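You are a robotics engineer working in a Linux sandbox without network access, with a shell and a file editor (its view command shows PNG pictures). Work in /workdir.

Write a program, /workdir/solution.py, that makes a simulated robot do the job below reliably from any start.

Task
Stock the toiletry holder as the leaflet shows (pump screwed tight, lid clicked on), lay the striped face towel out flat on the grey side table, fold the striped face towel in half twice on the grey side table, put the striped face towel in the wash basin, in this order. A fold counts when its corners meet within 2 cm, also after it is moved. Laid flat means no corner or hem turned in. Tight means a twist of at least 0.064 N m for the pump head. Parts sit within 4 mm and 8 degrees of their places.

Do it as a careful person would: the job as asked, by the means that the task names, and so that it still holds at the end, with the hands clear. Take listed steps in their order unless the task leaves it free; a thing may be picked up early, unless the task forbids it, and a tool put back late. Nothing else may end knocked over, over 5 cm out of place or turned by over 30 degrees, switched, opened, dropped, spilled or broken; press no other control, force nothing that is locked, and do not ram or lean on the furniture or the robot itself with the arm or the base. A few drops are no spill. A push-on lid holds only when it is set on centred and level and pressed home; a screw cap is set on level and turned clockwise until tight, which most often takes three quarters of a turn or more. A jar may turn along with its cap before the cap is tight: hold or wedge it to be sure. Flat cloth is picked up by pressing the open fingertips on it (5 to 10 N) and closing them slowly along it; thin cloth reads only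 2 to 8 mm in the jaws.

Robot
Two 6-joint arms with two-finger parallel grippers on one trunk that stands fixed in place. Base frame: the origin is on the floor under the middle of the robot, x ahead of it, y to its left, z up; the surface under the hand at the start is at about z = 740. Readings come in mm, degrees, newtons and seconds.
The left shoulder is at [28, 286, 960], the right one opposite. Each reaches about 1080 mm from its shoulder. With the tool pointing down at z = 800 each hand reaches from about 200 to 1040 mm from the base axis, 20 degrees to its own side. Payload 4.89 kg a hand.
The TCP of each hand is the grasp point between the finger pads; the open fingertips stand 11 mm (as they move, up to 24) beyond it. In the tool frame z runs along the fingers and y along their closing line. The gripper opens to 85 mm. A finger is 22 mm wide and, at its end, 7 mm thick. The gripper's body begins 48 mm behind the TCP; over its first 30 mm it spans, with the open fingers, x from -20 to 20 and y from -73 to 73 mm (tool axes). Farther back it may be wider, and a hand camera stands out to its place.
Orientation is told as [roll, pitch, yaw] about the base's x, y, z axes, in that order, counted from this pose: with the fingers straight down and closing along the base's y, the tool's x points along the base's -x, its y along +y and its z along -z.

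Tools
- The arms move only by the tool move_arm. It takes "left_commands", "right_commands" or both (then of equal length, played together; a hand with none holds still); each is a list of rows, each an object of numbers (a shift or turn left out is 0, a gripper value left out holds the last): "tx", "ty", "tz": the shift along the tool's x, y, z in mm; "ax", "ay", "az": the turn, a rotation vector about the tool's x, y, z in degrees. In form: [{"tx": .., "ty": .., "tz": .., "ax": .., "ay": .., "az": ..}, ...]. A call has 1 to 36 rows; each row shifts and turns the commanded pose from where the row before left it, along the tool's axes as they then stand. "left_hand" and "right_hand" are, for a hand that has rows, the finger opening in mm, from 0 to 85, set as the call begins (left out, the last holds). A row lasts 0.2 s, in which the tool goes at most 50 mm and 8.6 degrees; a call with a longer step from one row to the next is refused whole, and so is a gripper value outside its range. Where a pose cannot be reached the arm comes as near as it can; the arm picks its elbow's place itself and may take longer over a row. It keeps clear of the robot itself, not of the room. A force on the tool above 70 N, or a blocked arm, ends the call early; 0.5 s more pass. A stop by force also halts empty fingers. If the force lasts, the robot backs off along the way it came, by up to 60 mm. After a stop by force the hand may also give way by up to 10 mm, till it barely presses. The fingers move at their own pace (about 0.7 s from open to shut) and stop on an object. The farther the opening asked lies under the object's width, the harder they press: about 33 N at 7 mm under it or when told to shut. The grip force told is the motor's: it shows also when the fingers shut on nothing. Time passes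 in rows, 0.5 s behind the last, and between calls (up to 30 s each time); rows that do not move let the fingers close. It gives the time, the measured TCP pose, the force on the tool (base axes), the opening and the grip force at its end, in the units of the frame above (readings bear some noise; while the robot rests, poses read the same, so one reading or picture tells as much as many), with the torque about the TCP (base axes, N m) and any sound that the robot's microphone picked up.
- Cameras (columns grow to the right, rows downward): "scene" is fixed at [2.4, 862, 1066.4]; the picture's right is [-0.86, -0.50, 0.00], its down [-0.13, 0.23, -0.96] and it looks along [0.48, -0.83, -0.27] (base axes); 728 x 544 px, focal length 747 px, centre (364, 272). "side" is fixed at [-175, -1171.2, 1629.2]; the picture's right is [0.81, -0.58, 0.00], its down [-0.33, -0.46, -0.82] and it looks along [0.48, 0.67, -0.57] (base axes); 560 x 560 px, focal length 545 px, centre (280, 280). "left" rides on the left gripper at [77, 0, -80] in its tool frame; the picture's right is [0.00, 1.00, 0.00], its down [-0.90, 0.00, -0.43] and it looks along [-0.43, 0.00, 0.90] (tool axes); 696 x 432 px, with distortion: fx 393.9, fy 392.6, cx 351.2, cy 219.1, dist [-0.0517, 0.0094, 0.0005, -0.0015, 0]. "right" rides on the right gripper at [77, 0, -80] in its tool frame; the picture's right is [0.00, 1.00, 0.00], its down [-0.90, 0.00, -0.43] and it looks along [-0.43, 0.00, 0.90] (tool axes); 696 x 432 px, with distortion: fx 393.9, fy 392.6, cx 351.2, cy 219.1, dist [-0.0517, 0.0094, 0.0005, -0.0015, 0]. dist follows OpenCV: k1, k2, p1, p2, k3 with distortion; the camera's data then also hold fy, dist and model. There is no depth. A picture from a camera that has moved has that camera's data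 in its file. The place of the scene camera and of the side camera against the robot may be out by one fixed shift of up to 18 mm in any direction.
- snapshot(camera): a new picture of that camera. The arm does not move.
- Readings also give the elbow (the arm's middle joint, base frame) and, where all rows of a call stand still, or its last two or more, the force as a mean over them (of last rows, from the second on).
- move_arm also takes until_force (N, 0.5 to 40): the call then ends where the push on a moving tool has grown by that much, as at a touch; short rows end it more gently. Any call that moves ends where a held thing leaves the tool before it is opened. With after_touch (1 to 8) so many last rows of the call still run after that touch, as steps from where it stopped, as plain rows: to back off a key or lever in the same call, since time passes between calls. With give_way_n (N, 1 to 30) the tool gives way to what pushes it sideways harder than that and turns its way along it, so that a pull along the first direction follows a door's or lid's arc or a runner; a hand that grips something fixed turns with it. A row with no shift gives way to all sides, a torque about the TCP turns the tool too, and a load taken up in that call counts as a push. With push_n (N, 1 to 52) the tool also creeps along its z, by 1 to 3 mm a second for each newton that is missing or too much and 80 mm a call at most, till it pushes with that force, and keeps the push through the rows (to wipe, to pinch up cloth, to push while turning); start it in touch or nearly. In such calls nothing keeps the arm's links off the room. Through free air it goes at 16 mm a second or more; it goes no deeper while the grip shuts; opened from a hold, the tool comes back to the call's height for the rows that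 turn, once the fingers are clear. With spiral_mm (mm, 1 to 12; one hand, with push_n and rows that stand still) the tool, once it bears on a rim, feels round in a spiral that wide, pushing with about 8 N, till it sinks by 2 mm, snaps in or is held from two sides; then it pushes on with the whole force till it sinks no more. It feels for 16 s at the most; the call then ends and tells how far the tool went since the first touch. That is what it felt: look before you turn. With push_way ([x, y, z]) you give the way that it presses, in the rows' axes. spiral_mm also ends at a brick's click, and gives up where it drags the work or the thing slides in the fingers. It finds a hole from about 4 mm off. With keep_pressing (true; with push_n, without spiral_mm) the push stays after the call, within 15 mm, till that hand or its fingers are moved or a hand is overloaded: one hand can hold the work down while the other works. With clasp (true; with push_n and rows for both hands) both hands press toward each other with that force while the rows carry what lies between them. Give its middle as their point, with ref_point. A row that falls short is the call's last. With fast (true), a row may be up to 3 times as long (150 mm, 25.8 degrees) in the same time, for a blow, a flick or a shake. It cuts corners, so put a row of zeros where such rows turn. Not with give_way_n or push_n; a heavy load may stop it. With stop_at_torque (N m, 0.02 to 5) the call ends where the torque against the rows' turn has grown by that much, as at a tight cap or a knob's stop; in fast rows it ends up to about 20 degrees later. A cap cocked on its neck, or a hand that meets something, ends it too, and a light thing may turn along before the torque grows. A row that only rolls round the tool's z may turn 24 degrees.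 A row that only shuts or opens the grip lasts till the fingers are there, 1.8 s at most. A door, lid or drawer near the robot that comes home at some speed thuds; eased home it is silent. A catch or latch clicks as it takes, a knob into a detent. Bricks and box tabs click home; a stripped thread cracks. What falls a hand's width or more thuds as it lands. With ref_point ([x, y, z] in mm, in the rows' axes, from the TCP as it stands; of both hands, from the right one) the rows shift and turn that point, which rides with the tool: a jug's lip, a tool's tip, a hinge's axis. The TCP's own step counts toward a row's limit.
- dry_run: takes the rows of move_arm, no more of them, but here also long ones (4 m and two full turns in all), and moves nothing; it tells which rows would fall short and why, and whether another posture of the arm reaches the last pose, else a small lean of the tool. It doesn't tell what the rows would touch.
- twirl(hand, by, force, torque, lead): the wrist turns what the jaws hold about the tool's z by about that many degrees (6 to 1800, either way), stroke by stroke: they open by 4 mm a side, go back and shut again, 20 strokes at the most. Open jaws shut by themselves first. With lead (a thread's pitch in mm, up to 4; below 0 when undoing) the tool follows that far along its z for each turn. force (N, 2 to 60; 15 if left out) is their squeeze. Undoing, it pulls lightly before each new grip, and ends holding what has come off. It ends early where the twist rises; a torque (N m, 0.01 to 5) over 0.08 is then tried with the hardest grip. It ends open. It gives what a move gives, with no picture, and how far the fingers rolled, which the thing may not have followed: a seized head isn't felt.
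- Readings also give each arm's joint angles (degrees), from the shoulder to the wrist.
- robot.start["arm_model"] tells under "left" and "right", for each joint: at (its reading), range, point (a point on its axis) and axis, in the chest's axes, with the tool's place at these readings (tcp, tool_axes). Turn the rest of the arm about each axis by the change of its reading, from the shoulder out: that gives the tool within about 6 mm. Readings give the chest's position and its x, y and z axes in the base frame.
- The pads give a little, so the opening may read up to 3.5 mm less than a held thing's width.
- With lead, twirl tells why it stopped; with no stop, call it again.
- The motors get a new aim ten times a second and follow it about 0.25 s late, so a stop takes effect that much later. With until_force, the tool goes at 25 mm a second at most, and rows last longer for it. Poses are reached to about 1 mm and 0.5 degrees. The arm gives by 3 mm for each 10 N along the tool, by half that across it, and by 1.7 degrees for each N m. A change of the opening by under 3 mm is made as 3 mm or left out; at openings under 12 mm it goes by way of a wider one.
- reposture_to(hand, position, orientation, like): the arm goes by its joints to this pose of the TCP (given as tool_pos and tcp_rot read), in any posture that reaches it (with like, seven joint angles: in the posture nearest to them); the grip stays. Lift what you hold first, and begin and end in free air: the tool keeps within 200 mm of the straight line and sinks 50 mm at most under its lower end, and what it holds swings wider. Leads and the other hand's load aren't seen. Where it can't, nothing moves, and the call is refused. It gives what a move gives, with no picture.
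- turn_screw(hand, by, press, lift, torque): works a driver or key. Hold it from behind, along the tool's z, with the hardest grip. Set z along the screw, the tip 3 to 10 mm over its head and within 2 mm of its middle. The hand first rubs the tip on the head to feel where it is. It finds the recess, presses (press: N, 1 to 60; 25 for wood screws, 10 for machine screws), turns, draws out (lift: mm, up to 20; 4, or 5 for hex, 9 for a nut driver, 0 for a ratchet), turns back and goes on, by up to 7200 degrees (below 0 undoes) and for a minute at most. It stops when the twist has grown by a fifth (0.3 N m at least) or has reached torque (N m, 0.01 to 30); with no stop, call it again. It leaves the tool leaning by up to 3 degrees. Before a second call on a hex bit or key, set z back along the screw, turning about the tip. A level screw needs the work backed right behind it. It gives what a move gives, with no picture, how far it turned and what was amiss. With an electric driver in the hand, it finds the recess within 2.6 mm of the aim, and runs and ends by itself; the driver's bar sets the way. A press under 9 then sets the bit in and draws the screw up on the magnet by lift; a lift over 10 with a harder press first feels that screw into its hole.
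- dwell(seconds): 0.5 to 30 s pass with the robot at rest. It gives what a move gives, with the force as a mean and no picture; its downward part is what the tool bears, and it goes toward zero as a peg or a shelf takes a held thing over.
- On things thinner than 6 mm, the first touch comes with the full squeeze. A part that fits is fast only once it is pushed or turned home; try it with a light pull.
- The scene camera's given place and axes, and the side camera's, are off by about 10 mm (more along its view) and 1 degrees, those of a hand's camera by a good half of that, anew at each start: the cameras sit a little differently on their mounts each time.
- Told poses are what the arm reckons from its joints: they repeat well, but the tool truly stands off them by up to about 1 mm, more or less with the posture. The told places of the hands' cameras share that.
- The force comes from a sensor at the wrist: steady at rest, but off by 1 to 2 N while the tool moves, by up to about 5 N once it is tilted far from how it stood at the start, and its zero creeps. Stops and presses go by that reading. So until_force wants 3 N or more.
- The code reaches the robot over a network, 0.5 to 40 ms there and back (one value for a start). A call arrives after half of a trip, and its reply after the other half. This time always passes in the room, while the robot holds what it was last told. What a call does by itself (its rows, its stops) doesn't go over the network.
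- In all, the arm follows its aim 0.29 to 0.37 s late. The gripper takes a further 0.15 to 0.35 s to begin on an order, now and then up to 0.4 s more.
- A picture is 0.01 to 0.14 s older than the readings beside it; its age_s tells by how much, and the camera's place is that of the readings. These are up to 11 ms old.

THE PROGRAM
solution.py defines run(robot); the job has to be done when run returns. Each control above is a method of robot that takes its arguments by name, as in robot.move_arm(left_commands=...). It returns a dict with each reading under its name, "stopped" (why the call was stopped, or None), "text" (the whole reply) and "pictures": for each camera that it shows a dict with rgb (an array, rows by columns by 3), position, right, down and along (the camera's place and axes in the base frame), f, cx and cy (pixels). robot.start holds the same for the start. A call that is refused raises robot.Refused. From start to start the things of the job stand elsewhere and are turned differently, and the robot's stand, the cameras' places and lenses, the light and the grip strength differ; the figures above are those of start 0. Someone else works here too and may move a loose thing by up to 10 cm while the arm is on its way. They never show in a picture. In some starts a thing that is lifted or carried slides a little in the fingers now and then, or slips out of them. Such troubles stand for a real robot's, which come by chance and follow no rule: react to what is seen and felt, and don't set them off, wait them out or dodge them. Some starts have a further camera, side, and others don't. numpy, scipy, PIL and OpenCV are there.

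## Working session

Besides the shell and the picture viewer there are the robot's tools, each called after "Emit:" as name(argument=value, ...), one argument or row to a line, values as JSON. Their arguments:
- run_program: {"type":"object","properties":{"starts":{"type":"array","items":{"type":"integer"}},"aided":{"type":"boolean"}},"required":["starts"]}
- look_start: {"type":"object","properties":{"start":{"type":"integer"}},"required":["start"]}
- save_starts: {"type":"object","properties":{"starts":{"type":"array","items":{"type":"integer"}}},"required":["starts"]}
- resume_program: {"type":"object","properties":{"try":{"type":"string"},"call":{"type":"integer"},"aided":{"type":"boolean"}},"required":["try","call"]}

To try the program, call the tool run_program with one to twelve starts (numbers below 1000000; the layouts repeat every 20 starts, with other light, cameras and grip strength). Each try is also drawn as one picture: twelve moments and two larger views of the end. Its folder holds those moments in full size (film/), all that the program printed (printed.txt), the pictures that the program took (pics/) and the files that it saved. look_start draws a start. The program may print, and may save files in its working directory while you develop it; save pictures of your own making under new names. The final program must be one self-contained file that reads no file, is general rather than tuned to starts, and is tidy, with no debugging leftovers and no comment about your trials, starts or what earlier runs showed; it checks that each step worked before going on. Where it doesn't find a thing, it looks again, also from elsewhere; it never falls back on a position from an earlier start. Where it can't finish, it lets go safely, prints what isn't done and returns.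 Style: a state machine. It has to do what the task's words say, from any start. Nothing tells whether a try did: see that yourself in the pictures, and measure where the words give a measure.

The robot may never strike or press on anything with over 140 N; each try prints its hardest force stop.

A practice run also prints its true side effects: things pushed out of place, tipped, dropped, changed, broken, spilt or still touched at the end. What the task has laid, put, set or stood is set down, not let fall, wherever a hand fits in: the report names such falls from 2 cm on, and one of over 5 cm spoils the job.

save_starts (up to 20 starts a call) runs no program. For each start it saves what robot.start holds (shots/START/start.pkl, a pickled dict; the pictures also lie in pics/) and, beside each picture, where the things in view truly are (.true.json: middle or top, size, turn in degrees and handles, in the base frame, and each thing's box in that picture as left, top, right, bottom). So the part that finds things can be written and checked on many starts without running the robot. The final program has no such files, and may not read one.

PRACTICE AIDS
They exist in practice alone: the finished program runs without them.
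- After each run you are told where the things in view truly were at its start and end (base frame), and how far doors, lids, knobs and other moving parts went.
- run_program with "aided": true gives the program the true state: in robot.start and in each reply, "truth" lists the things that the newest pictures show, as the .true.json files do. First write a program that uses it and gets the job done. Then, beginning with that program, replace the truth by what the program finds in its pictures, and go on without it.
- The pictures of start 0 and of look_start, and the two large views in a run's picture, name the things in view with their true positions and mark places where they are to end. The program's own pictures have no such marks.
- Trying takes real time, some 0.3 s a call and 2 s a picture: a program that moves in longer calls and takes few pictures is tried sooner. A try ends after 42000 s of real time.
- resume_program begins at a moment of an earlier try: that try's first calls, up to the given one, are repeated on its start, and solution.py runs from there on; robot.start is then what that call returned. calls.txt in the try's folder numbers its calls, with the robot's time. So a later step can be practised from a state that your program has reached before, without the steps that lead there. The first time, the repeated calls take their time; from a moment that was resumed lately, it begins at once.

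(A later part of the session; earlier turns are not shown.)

```bash
cd /workdir && cat prog/00_head.py prog/10_shapes.py prog/20_vision.py
```

```text
"""Stocks the toiletry holder, lays the face towel flat, folds it twice and puts it in the basin.

Lengths are in mm, angles in degrees and forces in N. A pose is a 4 x 4 matrix in the base frame.
"""
import collections
import functools
import itertools
import math

import cv2
import numpy as np
from scipy.optimize import least_squares
from scipy.spatial.transform import Rotation


# ---------------------------------------------------------------------------------------------
# Geometry
# ---------------------------------------------------------------------------------------------

X, Y, Z = np.eye(3)


def vec(*values):
    return np.array(values, float)


def norm(v):
    return np.linalg.norm(v, axis=-1)


def unit(v):
    return v / np.maximum(norm(v), 1e-9)[..., None]


def frame(axes=np.eye(3), origin=(0, 0, 0)):
    pose = np.eye(4)
    pose[:3, :3], pose[:3, 3] = axes, origin
    return pose


def shift(offset):
    return frame(origin=offset)


def turn(rotation_vector, about=np.zeros(3)):
    axes = cv2.Rodrigues(np.radians(np.asarray(rotation_vector, float)))[0]
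    return frame(axes, about - axes @ about)


def inverse(pose):
    return frame(pose[:3, :3].T, -pose[:3, :3].T @ pose[:3, 3])


def place_of(pose):
    return pose[:3, 3]


def carry(pose, points):
    return np.asarray(points, float) @ pose[:3, :3].T + pose[:3, 3]


def turn_between(first, second):
    """The rotation vector, in the first pose's axes, that leads to the second pose's axes."""
    return np.degrees(Rotation.from_matrix(first[:3, :3].T @ second[:3, :3]).as_rotvec())


def angle_between(u, v):
    return math.degrees(math.acos(np.clip(unit(u) @ unit(v), -1, 1)))


def heading(direction):
    return math.degrees(math.atan2(direction[1], direction[0]))


def wrapped(angle):
    return (angle + 180) % 360 - 180


def tool_pose(position, yaw=0.0, pitch=0.0):
    """With no yaw and pitch, the fingers point down and close along the base's y."""
    return shift(position) @ turn(yaw * Z) @ turn((180 + pitch) * Y)


# ---------------------------------------------------------------------------------------------
# Shapes: every thing is a union of upright prisms with rounded corners
# ---------------------------------------------------------------------------------------------

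def block(length, width, low, high, x=0.0, y=0.0, corner=0.0, wall=0.0, soft=0.0):
    """A prism: hollow if it has a wall, its upper and lower edges rounded by `soft`."""
    return [x, y, (low + high) / 2, length / 2, width / 2, (high - low) / 2, corner, wall, soft]


def drum(diameter, low, high, **more):
    return block(diameter, diameter, low, high, corner=diameter / 2, **more)


def prism_distance(prisms, points):
    """Signed distance of points, given from the prisms' middles."""
    corner, wall, soft = prisms[..., 6], prisms[..., 7], prisms[..., 8]
    over = np.abs(points) - prisms[..., 3:6]

    def outside(a, b, radius):
        a, b = a + radius, b + radius
        return np.hypot(np.maximum(a, 0), np.maximum(b, 0)) + np.minimum(np.maximum(a, b), 0) - radius

    flat = outside(over[..., 0], over[..., 1], corner)
    flat = np.where(wall > 0, np.abs(flat + wall / 2) - wall / 2, flat)
    return outside(flat, over[..., 2], soft)


def ring(hx, hy, corner, step):
    """Points and outward normals along a rounded rectangle."""
    points, normals = [], []
    for quarter, (half, reach) in enumerate([(hy, hx), (hx, hy)] * 2):
        axes = turn(90 * quarter * Z)[:3, :3]
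        straight, count = half - corner, round(2 * (half - corner) / step)
        for k in range(count):
            points.append(axes @ vec(reach, straight * ((2 * k + 1) / count - 1), 0))
            normals.append(axes @ X)
        count = round(math.pi / 2 * corner / step)
        for k in range(count):
            angle = math.pi / 2 * (k + 0.5) / count
            normal = vec(math.cos(angle), math.sin(angle), 0)
            points.append(axes @ (vec(reach - corner, straight, 0) + corner * normal))
            normals.append(axes @ normal)
    return np.reshape(points, (-1, 3)), np.reshape(normals, (-1, 3))


class Shape:
    def __init__(self, *prisms, step=2.5):
        self.prisms = np.array(prisms, float)
        self.step = step
        self.low = (self.prisms[:, :3] - self.prisms[:, 3:6]).min(0)
        self.high = (self.prisms[:, :3] + self.prisms[:, 3:6]).max(0)
        self.middle = (self.low + self.high) / 2

    def distance(self, points):
        return prism_distance(self.prisms, points[..., None, :] - self.prisms[:, :3]).min(-1)

    def wires(self):
        """Points along all edges: place, direction and the radius of the edge's rounding."""
        rows = []
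        for x, y, z, hx, hy, hz, corner, wall, soft in self.prisms:
            for inset in [soft] + [wall] * (1 if wall else 0):
                points, normals = ring(hx - inset, hy - inset, max(corner - inset, 0), self.step)
                for height in (z - hz + soft, z + hz - soft):
                    rows += [(*(p + (x, y, height)), *np.cross(Z, n), soft) for p, n in zip(points, normals)]
            for cx, cy in {(sx * (hx - corner), sy * (hy - corner)) for sx in (-1, 1) for sy in (-1, 1)}:
                for height in np.arange(z - hz + soft + self.step / 2, z + hz - soft, self.step):
                    rows.append((x + cx, y + cy, height, *Z, corner))
        return np.array(rows)

    def outline(self, eye):
        """Points and directions of the edges and silhouettes that an eye may see."""
        points, along, radius = self.wires[:, :3], self.wires[:, 3:6], self.wires[:, 6:]
        sight = eye - points
        sight -= along * np.sum(sight * along, 1, keepdims=True)
        sine = np.minimum(radius / norm(sight)[:, None], 1)
        sight = unit(sight)
        points = points + radius * sine * sight
        aside = radius * np.sqrt(1 - sine ** 2) * np.cross(along, sight)
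        rounded = radius[:, 0] > 0
        points, along = np.vstack([points + aside, (points - aside)[rounded]]), np.vstack([along, along[rounded]])
        outside = self.distance(points) > -0.02
        return points[outside], along[outside]

    def shell(self, gap, count):
        """Points spread at random, `gap` outside the surface."""
        points = np.random.default_rng(0).uniform(self.low - gap - 1, self.high + gap + 1, (60000, 3))
        return points[np.abs(self.distance(points) - gap) < 0.5][:count]


class Bodies:
    """Shapes at their poses, for tests of sight and of clearance."""

    def __init__(self, placed):
        self.prisms = np.vstack([shape.prisms for shape, _ in placed])
        self.axes = np.array([pose[:3, :3] for shape, pose in placed for _ in shape.prisms])
        self.middles = np.vstack([carry(pose, shape.prisms[:, :3]) for shape, pose in placed])

    def local(self, points):
        return (points - self.middles[:, None]) @ self.axes

    def gaps(self, points):
        """How near the points come to each prism; 25 for all that are farther."""
        local = self.local(points)
        prism, point = np.nonzero(np.all(np.abs(local) < self.prisms[:, None, 3:6] + 25, -1))
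        gaps = np.full(len(self.prisms), 25.0)
        np.minimum.at(gaps, prism, prism_distance(self.prisms[prism], local[prism, point]))
        return gaps

    def hide(self, points, eye):
        """Which of the points the bodies hide from the eye."""
        start = self.local(points)
        way = self.local(eye[None]) - start + 1e-9
        half = self.prisms[:, None, 3:6] - 0.3
        first, second = (-half - start) / way, (half - start) / way
        enter = np.maximum(np.minimum(first, second).max(-1), 0)
        leave = np.minimum(np.maximum(first, second).min(-1), 1)
        prism, point = np.nonzero(enter < leave)
        steps = np.linspace(enter[prism, point], leave[prism, point], 20)[..., None]
        depth = prism_distance(self.prisms[prism], start[prism, point] + steps * way[prism, point])
        hidden = np.zeros(len(points), bool)
        hidden[point[depth.min(0) < -0.35]] = True
        return hidden


def finger_reach(opening):
    """How far the fingertips stand beyond the TCP: they swing forward as they close."""
    return math.sqrt(57.15 ** 2 - (opening / 2 - 5.3) ** 2) - 32.4


def hand_shape(opening, camera=True):
    tip, half = finger_reach(opening), opening / 2
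    prisms = [block(40, 2 * min(half + 61, 73), -78, tip - 74), drum(80, -300, -78)]
    for side in (-1, 1):
        prisms += [block(22, 8, tip - 38, tip, y=side * (half + 4)),
                   block(27, 22, tip - 50, tip - 38, y=side * (half + 12)),
                   block(36, 44, tip - 74, tip - 50, y=side * (half + 14))]
    if camera:
        prisms += [block(50, 46, -112, -68, x=81), block(50, 24, -140, -100, x=55)]
    return Shape(*prisms)


# ---------------------------------------------------------------------------------------------
# Pictures, and fitting shapes to their edges
# ---------------------------------------------------------------------------------------------

OUT_OF_SIGHT = -1.0  # in place of the share of a thing's edges that were found


class View:
    """A hand camera's picture. `mount` is the camera's true pose, in its told axes, from the TCP."""

    def __init__(self, picture, tool, opening, mount=None):
        self.rgb = np.ascontiguousarray(picture['rgb'], np.uint8)
        self.focal = vec(picture['f'], picture.get('fy', picture['f']))
        self.centre = vec(picture['cx'], picture['cy'])
        self.lens = np.array(picture.get('dist', np.zeros(5)), float)
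        self.told = frame(np.transpose([picture[k] for k in ('right', 'down', 'along')]), place_of(tool))
        self.mount = shift(carry(inverse(self.told), picture['position'])) if mount is None else mount
        self.tool, self.opening = tool, opening
        self.size = vec(*self.rgb.shape[1::-1])

    @property
    def pose(self):
        return self.told @ self.mount

    @property
    def eye(self):
        return place_of(self.pose)

    def project(self, points):
        local = carry(inverse(self.pose), points)
        x, y = (np.clip(local[..., k] / np.maximum(local[..., 2], 1), -1.5, 1.5) for k in (0, 1))
        k1, k2, p1, p2, k3 = self.lens
        r2 = x * x + y * y
        gain = 1 + r2 * (k1 + r2 * (k2 + r2 * k3))
        return self.centre + self.focal * np.stack([x * gain + 2 * p1 * x * y + p2 * (r2 + 2 * x * x),
                                                    y * gain + 2 * p2 * x * y + p1 * (r2 + 2 * y * y)], -1)

    def rays(self, pixels):
        """Directions of sight in the camera's axes."""
        matrix = np.array([[self.focal[0], 0, self.centre[0]], [0, self.focal[1], self.centre[1]], Z])
        flat = cv2.undistortPoints(np.asarray(pixels, float).reshape(-1, 1, 2), matrix, self.lens)[:, 0]
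        return np.column_stack([flat, np.ones(len(flat))])

    def on_level(self, pixels, height):
        rays = self.rays(pixels) @ self.pose[:3, :3].T
        return self.eye + rays * (height - self.eye[2]) / np.minimum(rays[:, 2:], -1e-3)

    def clear(self):
        """The pixels that the camera's own fingers and the picture's border leave free."""
        mask = np.zeros(self.rgb.shape[:2], np.uint8)
        mask[3:-3, 3:-3] = 1
        signs = np.array(list(itertools.product((-1, 1), repeat=3)))
        for prism in hand_shape(self.opening, camera=False).prisms[2:]:
            corners = self.project(carry(self.tool, prism[:3] + signs * (prism[3:6] + 1.0)))
            cv2.fillConvexPoly(mask, cv2.convexHull(corners.round().astype(np.int32)), 0)
        return mask

    def slopes(self):
        image = cv2.GaussianBlur(self.rgb.astype(np.float32), (0, 0), 0.6)
        return [cv2.Scharr(image, cv2.CV_32F, *order, scale=1 / 32) for order in ((1, 0), (0, 1))]

    @staticmethod
    def read(image, pixels):
        """The image's values at any array of pixels; zero outside."""
        flat = pixels.reshape(-1, 2).astype(np.float32)
        grid = np.vstack([flat, np.zeros((256 - len(flat) % 256, 2), np.float32)]).reshape(-1, 256, 2)
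        values = cv2.remap(image, grid, None, cv2.INTER_LINEAR)
        return values.reshape(-1, *image.shape[2:])[:len(flat)].reshape(pixels.shape[:-1] + image.shape[2:])

    def edges_near(self, pixels, normals, span):
        """Offsets and strengths (0 to 1) of the edges that cross each pixel's normal."""
        offsets = np.arange(-span - 1, span + 1.5)
        line = pixels[:, None] + offsets[:, None] * normals[:, None]
        gx, gy = (self.read(slope, line) for slope in self.slopes)
        nx, ny = normals[:, 0, None, None], normals[:, 1, None, None]
        across, along = norm(gx * nx + gy * ny), norm(gy * nx - gx * ny)
        before, peak, after = across[:, :-2], across[:, 1:-1], across[:, 2:]
        contrast = np.maximum(peak - 1.5 * along[:, 1:-1], 0) * (peak > before) * (peak >= after)
        between = 0.5 * (after - before) / np.maximum(2 * peak - before - after, 1e-3)
        return offsets[1:-1] + np.clip(between, -0.5, 0.5), contrast ** 2 / (contrast ** 2 + 8.0 ** 2)


def calibrate(views):
    """Finds the camera's true mount: the rays to a feature seen in two pictures have to meet."""
    sift = cv2.SIFT_create(1500, contrastThreshold=0.02)
    features = []
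    for view in views:
        grey = cv2.cvtColor(view.rgb, cv2.COLOR_RGB2GRAY)
        points, marks = sift.detectAndCompute(grey, cv2.erode(view.clear, np.ones((15, 15))))
        features.append((view.rays(np.array([p.pt for p in points]) - 0.25), marks))
    matches = [(i, j, *features[i][0][best.queryIdx], *features[j][0][best.trainIdx])
               for i, j in itertools.combinations(range(len(views)), 2)
               for best, second in cv2.BFMatcher().knnMatch(features[i][1], features[j][1], k=2)
               if best.distance < 0.7 * second.distance]
    matches = np.array(matches)
    told = np.array([view.told for view in views])

    def mount(values):
        return shift(values[3:]) @ turn(values[:3])

    def misses(values):
        first, second = ((told @ mount(values))[matches[:, k].astype(int)] for k in (0, 1))
        a = np.einsum('nij,nj->ni', first[:, :3, :3], matches[:, 2:5])
        b = np.einsum('nij,nj->ni', second[:, :3, :3], matches[:, 5:8])
        base = second[:, :3, 3] - first[:, :3, 3]
        spread = np.hypot(norm(np.cross(a, base)), norm(np.cross(b, base))) + 1e-9
        return views[0].focal[0] * np.sum(np.cross(a, b) * base, 1) / spread

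    values = vec(0, 0, 0, *place_of(views[0].mount))
    for scale in (8, 3, 1, 0.5):
        values = least_squares(misses, values, loss='cauchy', f_scale=scale).x
    return mount(values), int(np.sum(np.abs(misses(values)) < 1))


def share_of(result):
    return result[1]


def edge_samples(shape, pose, view, bodies, span):
    """For the shape's visible edges: how they move in the picture with its pose, and the edges found."""
    points, along = shape.outline(carry(inverse(pose), view.eye))
    points, along = carry(pose, points), along @ pose[:3, :3].T
    seen = View.read(view.clear, view.project(points)) > 0
    seen[seen] = ~bodies.hide(points[seen], view.eye)
    points, along = points[seen], along[seen]
    pixels = view.project(points)
    tangents = unit(view.project(points + along) - pixels)
    normals = np.column_stack([-tangents[:, 1], tangents[:, 0]])
    moves = np.column_stack([np.sum((view.project(points + axis) - pixels) * normals, 1) for axis in (X, Y, Z)])
    turns = np.radians(np.cross(points - carry(pose, shape.middle), moves))
    return (np.hstack([turns, moves]), *view.edges_near(pixels, normals, span))


def fit(shape, pose, views, others=(), spans=(8, 4, 2), give=(20, 20, 20, 30, 30, 30), axes=np.eye(3)):
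    """Moves a shape onto the pictures' edges; returns its pose and the share of its edges found.

    `give` is how far it is expected to turn about and shift along `axes`.
    """
    both = np.kron(np.eye(2), axes)
    stiffness = both @ np.diag(4.0 / np.square(give)) @ both.T
    moved, share = np.zeros(6), 0.0
    for span in spans:
        bodies = Bodies([(shape, pose), *others])
        samples = [edge_samples(shape, pose, view, bodies, span) for view in views]
        effect, offsets, strengths = (np.vstack(rows) for rows in zip(*samples))
        if len(effect) < 15:
            return pose, OUT_OF_SIGHT
        step = np.zeros(6)
        for blur in np.geomspace(span / 2, max(span / 5, 0.6), 10):
            votes = strengths * np.exp(-0.5 * ((offsets - (effect @ step)[:, None]) / blur) ** 2)
            total = votes.sum(1) + 0.2
            weight = votes.sum(1) / total / blur ** 2
            pull = (votes * offsets).sum(1) / total / blur ** 2
            step = np.linalg.solve(effect.T @ (weight[:, None] * effect) + stiffness,
                                   effect.T @ pull - stiffness @ moved)
        share = votes.max(1).mean()
        moved += step
        pose = shift(step[3:]) @ turn(step[:3], carry(pose, shape.middle)) @ pose
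    return pose, share
```

```bash
cd /workdir && cat prog/25_parts.py prog/30_table.py prog/40_robot.py
```

```text
# ---------------------------------------------------------------------------------------------
# The things of the job, and finding them
# ---------------------------------------------------------------------------------------------

TABLE_TOP = 740.0
BOARD_TOP = 746.0

SHAPES = {
    'holder': Shape(block(220, 96, 0, 8), block(47.2, 47.2, 8, 35, x=-80, wall=2.7),
                    block(59, 87, 8, 14, x=-5, wall=2.5), drum(55, 8, 29.7, x=74, wall=2.5), step=3.5),
    'bottle': Shape(block(39.5, 39.5, 0, 69.5, corner=3.4, soft=3.4), drum(20.8, 69.5, 82.6, wall=2.5), step=2),
    'pump': Shape(drum(5.4, -33, 14), drum(29, 0, 18, wall=2.5), drum(28, 14, 18), drum(8.5, 18, 26.5),
                  drum(18, 26.5, 35.5), block(7.5, 21.7, 28, 34.5, y=-10.85), step=1.5),
    'dish': Shape(block(52, 80, 0, 18, wall=3), block(46, 74, 0, 12)),
    'soap': Shape(block(42, 68, 0, 22, corner=6.5, soft=6.5), step=2),
    'beaker': Shape(drum(47.3, 0, 70.2, wall=3), drum(41.2, 0, 3)),
    'lid': Shape(drum(54.7, 0, 10.8), drum(14, 10.8, 30.2, soft=2.4), drum(4.5, 29, 30.3), step=2),
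    'stand': Shape(drum(42, 0, 4), drum(17.8, 4, 49.5, wall=3.2), step=2),
    'leaflet': Shape(block(80, 470, -20, 290, x=36)),
    'board': Shape(block(320, 240, -6, 0), step=8),
    'basin': Shape(block(320, 210, 0, 50, corner=30, wall=3), step=6),
}

NOZZLE = Shape(block(7.5, 12, 28, 34.5, y=-15.7), step=1.5)

# Ranges of hue (0 to 180), saturation and brightness, in the order in which the things are sought.
COLOURS = {
    'holder': [((55, 25, 70), (92, 165, 255))],
    'beaker': [((96, 90, 30), (120, 255, 255))],
    'soap': [((140, 14, 150), (180, 150, 255)), ((0, 30, 120), (6, 150, 255))],
    'lid': [((5, 140, 130), (26, 255, 255))],
    'dish': [((0, 0, 180), (180, 45, 255))],
    'bottle': [((13, 35, 125), (40, 110, 255)), ((13, 20, 170), (40, 35, 255)), ((0, 0, 215), (180, 30, 255))],
    'pump': [((0, 0, 180), (180, 45, 255)), ((0, 10, 150), (25, 65, 255))],
}

# The least share of a thing's edges that has to be found in a survey.
LEAST_SHARE = {'holder': 0.3, 'bottle': 0.38, 'pump': 0.24, 'dish': 0.35, 'soap': 0.42, 'beaker': 0.35, 'lid': 0.38}

# The tilts at which a thing can come to rest.
RESTING_TILTS = {'holder': (0,), 'beaker': (0, 0, 12, 90), 'soap': (0,), 'lid': (0, 12), 'dish': (0,),
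                 'bottle': (0, 0, 15, 35, 90), 'pump': (0, 90, 107)}


def colour_mask(view, ranges):
    hsv = cv2.cvtColor(cv2.GaussianBlur(view.rgb, (0, 0), 0.8), cv2.COLOR_RGB2HSV)
    mask = np.max([cv2.inRange(hsv, low, high) for low, high in ranges], 0)
    return cv2.morphologyEx(mask, cv2.MORPH_CLOSE, np.ones((7, 7))) > 0


class Finder:
    """Finds things near a place from several views: first by their colour, then by their edges."""

    CELL = 3.0

    def __init__(self, views, centre, reach):
        self.views = views
        self.corner = vec(centre[0] - reach, centre[1] - reach, TABLE_TOP - 6)
        counts = (int(2 * reach / self.CELL),) * 2 + (48,)
        self.points = (self.corner + self.CELL * np.moveaxis(np.indices(counts), 0, -1)).astype(np.float32)
        self.pixels = []
        for view in views:
            column, row = np.moveaxis(np.clip(view.project(self.points).round(), 0, view.size - 1), -1, 0)
            self.pixels.append((row * view.size[0] + column).astype(np.int32))
        self.seen = sum(view.clear.ravel()[pixels] for view, pixels in zip(views, self.pixels))

    def votes(self, name, others):
        """For each cell, how well the views agree that it has the thing's colour."""
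        hits = sum((colour_mask(view, COLOURS[name]) * view.clear).ravel()[pixels]
                   for view, pixels in zip(self.views, self.pixels))
        votes = (hits / np.maximum(self.seen, 2).astype(np.float32)) ** 2
        likely = np.nonzero(votes > 0.1)
        for shape, pose in others:
            local = carry(inverse(pose), self.points[likely])
            inside = np.all((local > shape.low - (2, 2, 12)) & (local < shape.high + (2, 2, 12)), 1)
            votes[tuple(index[inside] for index in likely)] = 0
        return votes

    def blobs(self, shape, votes):
        """Places where a patch of about the shape's size has its colour."""
        size = np.mean(shape.high[:2] - shape.low[:2]) / self.CELL
        flat = cv2.GaussianBlur(votes[:, :, 4:7 + int(0.6 * shape.high[2] / self.CELL)].mean(2), (0, 0), size / 4)
        lead = flat - cv2.GaussianBlur(flat, (0, 0), size * 0.7)
        peaks = np.argwhere((lead == cv2.dilate(lead, np.ones((int(size / 2) * 2 + 1,) * 2))) & (lead > 0.02))
        return [self.points[i, j, 0] for i, j in sorted(peaks, key=lambda peak: -lead[tuple(peak)])[:7]]

    def guesses(self, name, votes, blob):
        """Poses near a blob that put the thing's surface on its colour and its surroundings off it."""
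        shape, random = SHAPES[name], np.random.default_rng(1)
        skin, halo = shape.shell(-0.5, 110) - shape.middle, shape.shell(9, 70) - shape.middle

        def merit(turns, middles):
            points = np.vstack([skin, halo]) @ turns.transpose(0, 2, 1) + middles[:, None]
            cells = np.clip(((points - self.corner) / self.CELL + 0.5).astype(int), 0, np.array(votes.shape) - 1)
            found = votes[cells[..., 0], cells[..., 1], cells[..., 2]]
            foot = points[:, :len(skin), 2].min(1)
            return (found[:, :len(skin)].mean(1) - 0.7 * found[:, len(skin):].mean(1)
                    - 0.03 * np.maximum(TABLE_TOP - foot, 0) - 0.01 * np.maximum(foot - BOARD_TOP - 3, 0))

        angles = random.uniform(0, 360, (1200 * len(RESTING_TILTS[name]), 3))
        angles[:, 1] = random.choice(RESTING_TILTS[name], len(angles))
        turns = Rotation.from_euler('ZYZ', angles, degrees=True).as_matrix()
        middles = blob + random.normal(0, norm(shape.high - shape.low) / 9, (len(angles), 3))
        middles[:, 2] = BOARD_TOP - (turns[:, 2] @ skin.T).min(1)
        merits = merit(turns, middles)
        best = np.argsort(-merits)[:40]
        turns, middles, merits = turns[best], middles[best], merits[best]
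        sway = vec(1, 1, 1) if max(RESTING_TILTS[name]) > 20 else vec(0.2, 0.2, 1)
        for size in np.geomspace(6, 1, 70):
            nudges = Rotation.from_rotvec(random.normal(0, 1.5 * size, (len(best), 3)) * sway, degrees=True)
            new_turns, new_middles = nudges.as_matrix() @ turns, middles + random.normal(0, size / 2, middles.shape)
            new_merits = merit(new_turns, new_middles)
            gain = new_merits > merits
            turns[gain], middles[gain], merits[gain] = new_turns[gain], new_middles[gain], new_merits[gain]
        guesses = []
        for k in np.argsort(-merits):
            pose = frame(turns[k], middles[k]) @ shift(-shape.middle)
            if len(guesses) < 6 and all(shape.distance(carry(inverse(other) @ pose, skin + shape.middle)).max() > 5
                                        for _, other in guesses):
                guesses.append((merits[k], pose))
        return guesses

    def find(self, name, others):
        """The thing's pose and the share of its edges that were found."""
        shape, votes = SHAPES[name], self.votes(name, others)
        best, best_share = None, 0.0
        guesses = [self.guesses(name, votes, blob) for blob in self.blobs(shape, votes)]
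        for merit, guess in sorted(itertools.chain(*guesses), key=lambda guess: -guess[0]):
            if best_share > 0.52 or merit < 0.15:
                break
            for half in (0, 180) if name == 'holder' else (0,):
                pose, share = fit(shape, guess @ turn(half * Z), self.views, others, spans=(12, 6, 3, 2))
                in_sight = sum(View.read(view.clear, view.project(carry(pose, shape.middle))) for view in self.views)
                if share > best_share and in_sight > 1:
                    best, best_share = pose, share
        if best is None:
            return None, 0.0
        if name == 'pump':
            best = turn_nozzle(best, self.views, others)
        return fit(shape, best, self.views, others, spans=(4, 2))


def turn_nozzle(pump, views, others):
    """The pump's pose, rolled about its axis to where the pictures show its nozzle."""
    def support(pose):
        bodies, total = Bodies([(SHAPES['pump'], pose), *others]), 0.0
        for view in views:
            _, offsets, strengths = edge_samples(NOZZLE, pose, view, bodies, 3)
            total += np.sum((strengths * np.exp(-0.5 * (offsets / 1.5) ** 2)).max(1) - 0.35)
        return total

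    return max((pump @ turn(roll * Z) for roll in range(0, 360, 8)), key=support)


# ---------------------------------------------------------------------------------------------
# The table seen from above
# ---------------------------------------------------------------------------------------------

TABLE_SIZE = vec(690, 990)
LEAFLET_WIDTH = 420.0

GREY = [((0, 0, 25), (180, 80, 255))]
DULL = [((0, 0, 0), (180, 100, 200))]
PINK = [((150, 35, 70), (180, 170, 255)), ((0, 35, 70), (8, 170, 255))]
GREEN = [((55, 120, 20), (92, 255, 170))]
YELLOW = [((13, 125, 60), (30, 255, 255))]

MAP_CELL = 2.5
MAP_POINTS = np.stack(np.meshgrid(np.arange(100, 1150, MAP_CELL), np.arange(-750, 750, MAP_CELL), [0.0],
                                  indexing='ij'), -1)[:, :, 0].astype(np.float32)


def map_of(views, height, feature):
    """The mean of a feature of the pictures over a level plane; NaN where no picture shows it."""
    total, count = 0.0, 0.0
    for view in views:
        pixels = view.project(MAP_POINTS + height * Z).astype(np.float32)
        seen = cv2.remap(view.clear, pixels, None, cv2.INTER_NEAREST)
        total += seen * cv2.remap(feature(view).astype(np.float32), pixels, None, cv2.INTER_LINEAR)
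        count += seen
    return np.where(count > 0, total / np.maximum(count, 1), np.nan).astype(np.float32)


def brightness(view):
    return 4 * np.log(view.rgb.max(2) + 10.0)


def coloured(ranges):
    return lambda view: colour_mask(view, ranges)


def within(pose, half_sizes):
    """The cells of the map that lie in a rectangle."""
    return np.all(np.abs(carry(inverse(pose), MAP_POINTS)[..., :2]) < half_sizes, -1)


def match_outline(plan, points, normals, yaws, allowed, height):
    """The pose at which the map is most often higher inside an outline than outside, and how often."""
    rows, columns = np.nonzero(allowed)
    margin = 260
    padded = np.pad(plan, margin, constant_values=np.nan)

    def window(offset):
        i, j = np.round(offset[:2] / MAP_CELL).astype(int) + margin
        return padded[rows.min() + i:rows.max() + i + 1, columns.min() + j:columns.max() + j + 1]

    best = (None, 0.0)
    for yaw in yaws:
        inner, outer = (carry(turn(yaw * Z), points + side * normals) for side in (-3.5, 3.5))
        score = sum(np.nan_to_num(np.clip(window(a) - window(b), -1, 1)) for a, b in zip(inner, outer))
        score = cv2.GaussianBlur(score, (3, 3), 0)[rows - rows.min(), columns - columns.min()] / len(points)
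        k = score.argmax()
        if score[k] > best[1]:
            best = (shift(MAP_POINTS[rows[k], columns[k]] + height * Z) @ turn(yaw * Z), score[k])
    return best


def find_table(views):
    plan = map_of(views, TABLE_TOP, coloured(GREY))
    return match_outline(plan, *ring(*TABLE_SIZE / 2, 0, 12), [0], within(shift((630, 0, 0)), (250, 300)), TABLE_TOP)


def board_guesses(views, table):
    """Likely poses of the dark board, the best first."""
    plan = -map_of(views, BOARD_TOP, brightness)
    plan[~(map_of(views, BOARD_TOP, coloured(DULL)) > 0.7) | ~within(table, TABLE_SIZE / 2 + 10)] = np.nan
    allowed = within(table @ shift((-70, 300, 0)), (135, 130))
    for _ in range(5):
        pose, _ = match_outline(plan, *ring(160, 120, 0, 20), range(-30, 31, 2), allowed, BOARD_TOP)
        if pose is None:
            return
        yield fit(SHAPES['board'], pose, views, spans=(5, 3), give=(0.02, 0.02, 1, 3, 3, 0.1))[0]
        allowed &= ~within(pose, (12, 12))


def find_board(views, table, others):
    """The poses of the board and of the pump's stand, which is part of it."""
    for board in board_guesses(views, table):
        stand, share = fit(SHAPES['stand'], board @ shift((-20, 6, 0)), views, others,
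                           give=(0.05, 0.05, 0.1, 10, 10, 0.5))
        if share > 0.35:
            return board, stand
    return None


def find_basin(views, table):
    plan = map_of(views, TABLE_TOP + 50, coloured(PINK))
    pose, _ = match_outline(plan, *ring(160, 105, 30, 20), range(-39, 40, 3),
                            within(table @ shift((-50, -320, 0)), (250, 200)), TABLE_TOP)
    if pose is None:
        return None, 0.0
    return max((fit(SHAPES['basin'], pose @ shift((x, y, 0)), views, spans=(10, 5, 3, 2),
                    give=(0.02, 0.02, 10, 30, 30, 0.2)) for x in (-12, 0, 12) for y in (-24, -12, 0, 12)),
               key=share_of)


def find_leaflet(views, table):
    """The leaflet's pose, at the middle of its foot. It stands on the table and leans back."""
    plan = map_of(views, TABLE_TOP, brightness)
    half = LEAFLET_WIDTH / 2
    points = [(0, y, 0) for y in np.arange(-half + 5, half, 10)] + [(x, y, 0) for x in (8, 16, 24) for y in (-half, half)]
    normals = [-X if x == 0 else np.sign(y) * Y for x, y, _ in points]
    foot, _ = match_outline(plan, np.array(points), np.array(normals), range(-20, 21),
                            within(table @ shift((120, 0, 0)), (200, 140)), TABLE_TOP)
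    return foot @ turn(18 * Y)


def find_heap(views, table, ranges):
    """The middle and the radius of the largest heap of cloth of a colour on the table."""
    mask = (map_of(views, TABLE_TOP + 15, coloured(ranges)) > 0.6) & within(table, TABLE_SIZE / 2 - 10)
    count, labels, stats, _ = cv2.connectedComponentsWithStats(cv2.erode(mask.astype(np.uint8), np.ones((5, 5))))
    if count < 2 or stats[1:, cv2.CC_STAT_AREA].max() < 600:
        return None
    points = MAP_POINTS[labels == 1 + stats[1:, cv2.CC_STAT_AREA].argmax()]
    (x, y), radius = cv2.minEnclosingCircle(np.ascontiguousarray(points[:, :2]))
    return vec(x, y, TABLE_TOP), radius


def surroundings(table, board, heaps):
    """Rough shapes of what stands around the parts: both tables, the board, heaps of cloth."""
    placed = [(Shape(block(*TABLE_SIZE, -60, 0), block(1400, 600, -60, 44, y=TABLE_SIZE[1] / 2 + 325)), table),
              (SHAPES['board'], board)]
    for middle, radius, height in heaps:
        placed.append((Shape(drum(1.5 * radius, 0, 35, soft=15), drum(radius, 0, height, soft=30)), shift(middle)))
    return placed


# ---------------------------------------------------------------------------------------------
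# The robot
# ---------------------------------------------------------------------------------------------

HANDS = ('left', 'right')
STILL = {'tx': 0.0}


class Setback(Exception):
    """A step did not go as planned."""


class Arm:
    """The kinematics of an arm in its usual posture, with the elbow and the wrist up."""

    def __init__(self, model, chest, tool):
        real = norm(np.array(model['axis'])) > 0.5
        self.rest, self.range = np.array(model['at'])[real], np.array(model['range'])[real]
        self.points = carry(chest, model['point'])[real]
        self.axes = unit(np.array(model['axis'])[real] @ chest[:3, :3].T)
        self.tool = tool

    def forward(self, angles):
        """The tool's pose, and a point on each joint's axis and its direction."""
        pose, points, axes = np.eye(4), [], []
        for point, axis, angle in zip(self.points, self.axes, angles - self.rest):
            points.append(carry(pose, point))
            axes.append(pose[:3, :3] @ axis)
            pose = pose @ turn(axis * angle, point)
        return pose @ self.tool, np.array(points), np.array(axes)

    def solve(self, goal):
        """The joint angles for a pose of the tool, or None if it is out of reach."""
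        angles = self.rest.copy()
        angles[-1] -= heading(self.tool[:3, :3].T @ goal[:3, 0] + self.tool[:3, :3].T @ np.cross(goal[:3, 1], -Z))
        for _ in range(25):
            pose, points, axes = self.forward(angles)
            twist = cv2.Rodrigues(goal[:3, :3] @ pose[:3, :3].T)[0][:, 0]
            miss = np.concatenate([place_of(goal) - place_of(pose), 200 * twist])
            if norm(miss) < 0.5:
                angles[-1] = wrapped(angles[-1])
                return angles if np.all((angles > self.range[:, 0]) & (angles < self.range[:, 1])) else None
            effect = np.vstack([np.cross(axes, place_of(pose) - points).T, 200 * axes.T])
            step = np.degrees(np.linalg.solve(effect.T @ effect + 50 * np.eye(6), effect.T @ miss))
            angles += step * min(1, 25 / np.abs(step).max())
        return None

    def strain(self, pose):
        """A cost that grows toward the limits of the arm; infinite beyond them."""
        angles = self.solve(pose)
        if angles is None:
            return math.inf
        room = np.minimum(angles - self.range[:, 0], self.range[:, 1] - angles)
        elbow, wrist, hand = angles[2:5]
        near_trunk = norm(carry(pose, [(0, 0, -242), (85, 0, -90)])[:, :2]).min() < 260
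        near_shoulder = elbow > 157.5 or elbow > 128 and wrist < 112 - (157.5 - elbow) * 0.8
        if room.min() < 3 or elbow < 12 or not 18 < hand < 162 or near_trunk or near_shoulder:
            return math.inf
        return np.sum(np.maximum(1 - room / 15, 0)) + max(30 - elbow, 0) / 10 + ((hand - 90) / 60) ** 4

    def sweep(self, start, goal, count):
        """Poses along the straight line, turned the way that keeps the wrist within its range."""
        first, last = self.solve(start), self.solve(goal)
        poses = []
        for part in np.linspace(0, 1, count + 1)[1:-1]:
            if first is None or last is None:
                axes = (start @ turn(part * turn_between(start, goal)))[:3, :3]
            else:
                axes = self.forward(first + part * (last - first))[0][:3, :3]
            poses.append(frame(axes, place_of(start) + part * (place_of(goal) - place_of(start))))
        return poses + [goal]


class Hands:
    """Moves the hands through poses, and keeps the last readings."""

    def __init__(self, robot):
        self.robot, self.readings = robot, dict(robot.start)
        chest = frame(np.transpose(robot.start['chest axes']), robot.start['chest position'])
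        self.arms = {hand: Arm(robot.start['arm_model'][hand], chest, self.pose(hand)) for hand in HANDS}
        self.mounts = dict.fromkeys(HANDS)
        self.sounds = ''

    def pose(self, hand='left'):
        axes = Rotation.from_euler('xyz', self.readings[hand + '_tcp_rot'], degrees=True).as_matrix()
        return frame(axes, self.readings[hand + '_tool_pos']) @ turn(180 * Y)

    def width(self, hand='left'):
        return self.readings[hand + '_grip_width']

    def force(self, hand='left'):
        return np.array(self.readings[hand + '_ft_force'], float)

    def moment(self, hand='left'):
        return np.array(self.readings[hand + '_moment'], float)

    def wrist(self, hand='left'):
        return self.readings[hand + '_joint angles'][-1]

    def send(self, rows, **options):
        """Plays each hand's rows; returns why they were stopped, or None."""
        for first in range(0, len(next(iter(rows.values()))), 36):
            commands = {hand + '_commands': steps[first:first + 36] for hand, steps in rows.items()}
            reply = self.robot.move_arm(**commands, **options)
            self.readings.update(reply)
            self.sounds += str(reply.get('heard', ''))
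            if self.readings['stopped']:
                break
        return self.readings['stopped']

    def follow(self, ways, step=45.0, twist=8.0, rest=0, **options):
        """Takes each hand through its poses, in rows of at most `step` mm and `twist` degrees."""
        now, rows = {hand: self.pose(hand) for hand in ways}, {hand: [] for hand in ways}
        for goals in zip(*ways.values()):
            legs = {hand: (place_of(goal) - place_of(now[hand]), turn_between(now[hand], goal))
                    for hand, goal in zip(ways, goals)}
            count = math.ceil(max(max(norm(way) / step, norm(spin) / twist, 1) for way, spin in legs.values()))
            for hand, (way, spin) in legs.items():
                for _ in range(count):
                    move = now[hand][:3, :3].T @ way / count
                    rows[hand].append(dict(zip(('tx', 'ty', 'tz', 'ax', 'ay', 'az'), map(float, (*move, *spin / count)))))
                    now[hand] = now[hand] @ shift(move) @ turn(spin / count)
        return self.send({hand: steps + [STILL] * rest for hand, steps in rows.items()}, **options)

    def go(self, *poses, hand='left', **options):
        return self.follow({hand: poses}, **options)

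    def grip(self, opening, hand='left'):
        self.send({hand: [STILL]}, **{hand + '_hand': float(np.clip(opening, 0, 85))})
        return self.width(hand)

    def arrived(self, pose, hand='left'):
        now = self.pose(hand)
        return norm(place_of(now) - place_of(pose)) < 5 and norm(turn_between(now, pose)) < 3

    def snapshot(self, hand='left'):
        picture = self.robot.snapshot(camera=hand)['pictures'][hand]
        return View(picture, self.pose(hand), self.width(hand), self.mounts[hand])


def viewpoint(target, distance, yaw, pitch):
    """The tool's pose from which its camera sees the target a little above the picture's middle."""
    axes = tool_pose((0, 0, 0), yaw, pitch)[:3, :3]
    return frame(axes, target - axes @ (vec(77, 0, -80) + distance * vec(-0.29, 0, 0.957)))
```

```bash
cd /workdir && cat prog/50_plan.py prog/55_scene.py
```

```text
# ---------------------------------------------------------------------------------------------
# Planning how to take a part and where to bring it
# ---------------------------------------------------------------------------------------------

# In the leaflet's order: what a part sits on, where it is set on, how far it has gone in by then,
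# the turns that look alike, and how much farther it goes when it is fastened.
Seat = collections.namedtuple('Seat', 'parent offset depth turns travel')
ANY_TURN = range(0, 360, 15)
SEATS = {
    'bottle': Seat('holder', vec(-80, 0, 8.5), 27, range(0, 360, 90), 0),
    'pump': Seat('bottle', vec(0, 0, 75.5), 7, ANY_TURN, 5.3),
    'dish': Seat('holder', vec(-5, 0, 8.5), 6, (0, 180), 0),
    'soap': Seat('dish', vec(0, 0, 12), 6, (0, 180), 0),
    'beaker': Seat('holder', vec(74, 0, 8.5), 22, ANY_TURN, 0),
    'lid': Seat('beaker', vec(0, 0, 63), 7, ANY_TURN, 1),
}

# Where a part may be held: the height on its axis, its width there, the hand's yaws and pitches about
# that point, and how far the fingertips go past it.
Hold = collections.namedtuple('Hold', 'height width yaws pitches bites')
SLIGHT = (0, 10, -10, 20, -20, 30, -30)
STEEP = (0, 15, -15, 30, -30, 45, -45, 55, -55, 65, -65)
ACROSS = (90, -90, 75, -75, 105, -105)
HOLDS = {
    'bottle': [Hold(56, 40, range(0, 360, 90), STEEP, (12,))],
    'pump': [Hold(10, 29, ANY_TURN, STEEP, (7, 4))],
    'dish': [Hold(13, 80, (0, 180), SLIGHT, (5, 3)), Hold(13, 52, (90, 270), SLIGHT, (5, 3))],
    'soap': [Hold(13, 68, (0, 180), SLIGHT, (5, 3)), Hold(13, 42, (90, 270), SLIGHT, (5, 3))],
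    'beaker': [Hold(56, 47, ANY_TURN, STEEP, (12,))],
    'lid': [Hold(6, 55, ANY_TURN, SLIGHT, (4, 2))],
}

# More holds, which will do for moving a part to a handier place.
SHIFTING_HOLDS = {
    'bottle': [Hold(38, 40, range(0, 360, 90), ACROSS, (8,))],
    'pump': [Hold(9, 29, ANY_TURN, ACROSS, (7, 4)), Hold(-18, 6, ANY_TURN, ACROSS, (7,))],
    'dish': [Hold(13, 52, (90, 270), (40, -40, 50, -50), (3,))],
    'soap': [Hold(13, width, (yaw, yaw + 180), (40, -40, 50, -50), (3,)) for width, yaw in ((68, 0), (42, 90))],
    'beaker': [Hold(35, 47, ANY_TURN, ACROSS, (8,))],
    'lid': [Hold(8, 55, ANY_TURN, (30, -30, 40, -40), (-1,))],
}

# `tool` is the tool's pose in the part's frame.
Grasp = collections.namedtuple('Grasp', 'cost tool width opening')

BACK_OFF = 55.0
STARTING_TURN = 30.0  # the pump is turned so far on to its thread before it is let go


@functools.lru_cache(maxsize=None)
def hand_points(opening):
    """Points all over the hand, close together on the fingers."""
    points = []
    for x, y, z, hx, hy, hz, corner, _, _ in hand_shape(opening).prisms:
        step = 5 if z + hz > -12 else 14
        outline = ring(hx, hy, corner, step)[0]
        points += [outline + (x, y, level) for level in np.linspace(z - hz, z + hz, 2 + int(hz / step))]
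    return np.vstack(points)


def crowding(bodies, poses, opening):
    """A cost that grows as the hand comes near the bodies; infinite where it touches one."""
    gaps = np.min([bodies.gaps(carry(pose, hand_points(round(opening)))) for pose in poses], 0)
    return math.inf if gaps.min() < 1 else np.sum(np.maximum(1 - gaps / 10, 0) ** 2) * 3


def backed(tool, distance):
    return tool @ shift(-distance * Z)


def raised(pose, height):
    return shift(height * Z) @ pose


def lean(tool):
    return angle_between(tool[:3, 2], -Z)


def pose_cost(arm, bodies, tool, width, opening):
    """How awkward it is to bring the open hand to a pose and to close it there."""
    cost = 0.0
    for more in (lambda: crowding(bodies, [tool], width) / 2,
                 lambda: crowding(bodies, [backed(tool, d) for d in (0, 20, BACK_OFF)], opening) / 2,
                 lambda: max(arm.strain(pose) for pose in (tool, backed(tool, BACK_OFF), raised(tool, BACK_OFF)))):
        cost += more() if cost < math.inf else 0
    return cost


def grasps_on(name, pose, holds):
    """All the ways to hold a part in which the hand touches it with its pads alone."""
    shape, upward = SHAPES[name], pose[2, :3]
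    for hold in holds:
        phase = heading(upward) if hold.yaws is ANY_TURN and upward[2] < 0.99 else 0
        for yaw, pitch, bite in itertools.product(hold.yaws, hold.pitches, hold.bites):
            tool = tool_pose(hold.height * Z, phase + yaw, pitch) @ shift((bite - finger_reach(hold.width)) * Z)
            if lean(pose @ tool) > 65 or shape.distance(carry(tool, hand_points(hold.width + 2))).min() < 0.2:
                continue
            yield Grasp((hold.bites[0] - bite) * 0.15 + (pitch / 60) ** 2, tool, hold.width, min(hold.width + 20, 85))


def seat_poses(name, parent):
    return [parent @ shift(SEATS[name].offset) @ turn(angle * Z) for angle in SEATS[name].turns]


def picks_of(arm, bodies, name, pose, holds, shunned=()):
    """The grasps that can be made on a part where it lies, each with its least and its whole cost."""
    def least(grasp):
        tool = pose @ grasp.tool
        return grasp.cost + (lean(tool) / 35) ** 2 + sum(2 for other in shunned if norm(turn_between(other, tool)) < 20)

    for grasp in sorted(grasps_on(name, pose, holds), key=least):
        more, opening = min((pose_cost(arm, bodies, pose @ grasp.tool, grasp.width, opening) + 0.04 * (grasp.opening - opening), opening)
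                            for opening in {grasp.opening, min(grasp.width + 10, 85)})
        if more < math.inf:
            yield least(grasp), grasp._replace(cost=least(grasp) + more, opening=opening)


def plan_move(arm, bodies, pose, picks, goals, twist=0.0):
    """The cost, the grasp and the goal of the easiest move that ends with a clockwise twist."""
    best = (math.inf, None, None)
    for least, grasp in picks:
        if least > best[0] - 0.15:
            break
        wrist = arm.solve(pose @ grasp.tool)[-1]
        for goal in goals:
            cost = grasp.cost + (lean(goal @ grasp.tool) / 35) ** 2
            if cost > best[0] - 0.1 or lean(goal @ grasp.tool) > 70:
                continue
            tools = [goal @ turn(-angle * Z) @ grasp.tool for angle in sorted({0, twist})]
            cost += max(pose_cost(arm, bodies, tool, grasp.width, min(grasp.width + 10, 85)) for tool in tools)
            if cost < best[0]:
                wrists = [arm.solve(tool)[-1] for tool in tools]
                cost += abs(wrists[0] - wrist) / 600
                if cost < best[0] and np.ptp(wrists) < 180:
                    best = (cost, grasp, goal)
    return best


def handy_places(bodies, name, pose, board):
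    """Poses in which the part could rest on the board, well clear of everything else; the best first."""
    shape = SHAPES[name]
    lying = angle_between(pose[:3, 2], Z) > 60
    resting = (frame(pose[:3, :3]) if lying else turn(heading(pose[:3, 0]) * Z)) @ shift(-shape.middle)
    resting = raised(resting, -carry(resting, shape.shell(0, 400))[:, 2].min())
    spots = [carry(board, (x, y, 0)) for x in range(-120, 121, 20) for y in range(-80, 81, 20)]
    circle = ring(1, 1, 1, 0.4)[0]
    rooms = [sum(bodies.gaps(spot + radius * circle + 14 * Z).min() > 4 for radius in range(5, 90, 5))
             - 30 * (bodies.gaps(spot + np.vstack([radius * circle for radius in (5, 20, 35)]) + 14 * Z).min() < 4)
             + min(spot[0] - 440, 0) / 15 for spot in spots]
    chosen = []
    for k in np.argsort(rooms)[::-1]:
        if len(chosen) < 3 and all(norm(spots[k] - spot) > 45 for spot in chosen):
            chosen.append(spots[k])
    outward = -heading(resting[:3, 2]) if lying else 0
    places = [shift(spot) @ turn((outward + yaw) * Z) @ resting
              for spot in chosen for yaw in (90, -90, 45, -45, 0, 135, -135, 180)]
    return [place for place in places if bodies.gaps(carry(raised(place, 6), shape.shell(0, 400))).min() > 3]

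# ---------------------------------------------------------------------------------------------
# What is known about the table
# ---------------------------------------------------------------------------------------------

# How far a thing is expected to have turned about, and shifted along, three axes.
SLIDING = (0.03, 0.03, 5, 8, 8, 0.03)
ANYHOW = (10, 10, 10, 10, 10, 10)


def note(*words):
    print(*words)


class Scene:
    def __init__(self):
        self.table = self.board = None
        self.heaps = []
        self.poses = {}
        self.seated = {}  # each seated part's pose in its parent's frame
        self.fastened = set()

    def things(self, *without):
        return [(SHAPES[name], pose) for name, pose in self.poses.items() if name not in without]

    def bodies(self, *without):
        return Bodies(surroundings(self.table, self.board, self.heaps) + self.things(*without))

    def centre(self):
        """The place to look at: between the holder and the parts that are still to go into it."""
        if 'holder' not in self.poses:
            return carry(self.table, (-140, 345, 15))
        holder = place_of(self.poses['holder'])
        loose = [place_of(self.poses[name]) for name in SEATS if name in self.poses and name not in self.seated]
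        return (holder + np.mean(loose or [holder], 0)) / 2 + 20 * Z

    def riders(self, name):
        return [child for child in self.seated if SEATS[child].parent == name]

    def put(self, name, pose):
        """Notes a thing's pose; what is seated on it goes along."""
        self.poses[name] = pose
        if name in self.seated:
            self.seated[name] = inverse(self.poses[SEATS[name].parent]) @ pose
        for child in self.riders(name):
            self.put(child, pose @ self.seated[child])

    def seat(self, name, pose):
        """Notes that a part is in its seat, turned about the seat's axis as in the pose."""
        seat, parent = SEATS[name], self.poses[SEATS[name].parent]
        sunk = seat.travel * (name in self.fastened)
        self.seated[name] = shift(seat.offset - sunk * Z) @ turn(heading(parent[:3, :3].T @ pose[:3, 0]) * Z)
        self.put(name, parent @ self.seated[name])

    def agreement(self, name, pose, views, others):
        """The share of the thing's surface in sight that has its colour."""
        points = carry(pose, SHAPES[name].shell(-0.7, 200))
        seen, right = 0, 0
        for view in views:
            pixels = view.project(points)
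            free = View.read(view.clear, pixels) > 0
            if others:
                free &= ~Bodies(others).hide(points, view.eye)
            seen += free.sum()
            right += View.read(colour_mask(view, COLOURS[name]).astype(np.uint8), pixels)[free].sum()
        return (right + 5) / (seen + 10)

    def track(self, name, views):
        """Refines a thing's pose; says whether the pictures bear it out."""
        if name not in self.poses:
            return False
        others, (pose, share) = self.things(name), (None, OUT_OF_SIGHT)
        for spans in ((4, 2, 2), (12, 6, 3, 2)):
            if share < 1.5 * LEAST_SHARE[name]:
                pose, share = max((pose, share), fit(SHAPES[name], self.poses[name], views, others, spans, ANYHOW),
                                  key=share_of)
        note('  track', name, round(share, 2), round(self.agreement(name, pose, views, others), 2) if share > 0 else 0, share > 0 and (place_of(pose) - place_of(self.poses[name])).round(1))
        if share < LEAST_SHARE[name] or share < 0.6 and self.agreement(name, pose, views, others) < 0.3:
            return False
        self.put(name, pose)
        return True

    def sits(self, name, views):
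        """Whether a part is down in its seat: the pictures show it neither perched on it nor gone."""
        shape, seat, others = SHAPES[name], self.poses[name], self.things(name)
        level, share = fit(shape, seat, views, others, (4, 2, 2), SLIDING, seat[:3, :3])
        _, best = fit(shape, seat, views, others, (12, 6, 3, 2), ANYHOW)
        across = norm((carry(inverse(self.poses[SEATS[name].parent]), place_of(level)) - SEATS[name].offset)[:2])
        note('  sits', name, round(share, 2), round(best, 2), round(across, 1), round(self.agreement(name, level, views, others), 2))
        if best > share + 0.17 or share < LEAST_SHARE[name] and self.agreement(name, seat, views, others) < 0.3:
            return False
        if share > LEAST_SHARE[name] and across < 2.5:
            self.put(name, level)
        return share < 0.5 or across < 3.8

    def confirm(self, name, view, held=()):
        """Checks from close by that a thing is where it was, and splits a small difference."""
        shape, before, others = SHAPES[name], self.poses[name], self.things(name) + list(held)
        pose, share = fit(shape, before, [view], others, (12, 6, 4), SLIDING)
        if share == OUT_OF_SIGHT:
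            return True
        old, new = (carry(place, shape.shell(0, 300)) for place in (before, pose))
        seen = View.read(view.clear, view.project(old)) > 0
        aside = np.sum(norm(np.cross(new - old, unit(old - view.eye))) * seen) / max(seen.sum(), 1)
        way = place_of(pose) - place_of(before)
        note('  confirm', name, round(share, 2), round(self.agreement(name, before, [view], others), 2), round(aside, 1), way.round(1), turn_between(before, pose).round(1))
        if share < 0.35:
            return self.agreement(name, before, [view], others) > 0.35
        if norm(way) < 2.5:
            self.put(name, shift(way / 2) @ before @ turn(turn_between(before, pose) / 2))
        return aside < 4

    def locate(self, views, centre):
        """Finds the holder and all parts; returns the names of those that were not found."""
        if not self.track('holder', views) and self.search(['holder'], views, centre):
            return ['holder']
        missing = []
        for name in reversed(SEATS):
            if name in self.seated and (self.riders(name) or self.sits(name, views)):
                continue
            self.seated.pop(name, None)
            if not self.track(name, views):
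                self.poses.pop(name, None)
                missing.append(name)
        return self.search(missing, views, centre)

    def search(self, missing, views, centre):
        """Seeks things near a place and in their seats; returns the names of those that were not found."""
        finder, lost = Finder(views, centre, 260) if missing else None, set(missing)
        for name in (name for name in COLOURS if name in missing):
            pose, share = finder.find(name, self.things(name, *(self.seated if name == 'holder' else ())))
            note('  find', name, round(share, 2))
            if share > LEAST_SHARE[name]:
                self.put(name, pose)
                lost.remove(name)
        for name, seat in SEATS.items():
            if name in self.seated or seat.parent not in self.poses:
                continue
            if name in lost:
                self.poses[name] = seat_poses(name, self.poses[seat.parent])[0]
                if self.track(name, views):
                    lost.remove(name)
                else:
                    del self.poses[name]
            if name in self.poses and self.near_seat(name):
                self.seat(name, self.poses[name])
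        return [name for name in missing if name in lost]

    def near_seat(self, name):
        seat, pose = SEATS[name], self.poses[name]
        seats = seat_poses(name, self.poses[seat.parent])
        offset = carry(inverse(seats[0]), place_of(pose))
        if seat.turns is ANY_TURN:
            angle = angle_between(seats[0][:3, 2], pose[:3, 2])
        else:
            angle = min(norm(turn_between(other, pose)) for other in seats)
        if norm(offset[:2]) < 20: note('  misfit', name, offset.round(1), round(angle, 1))
        return norm(offset[:2]) < 3.5 and -4 - seat.travel < offset[2] < max(3, seat.depth / 4) and angle < 6.5
```

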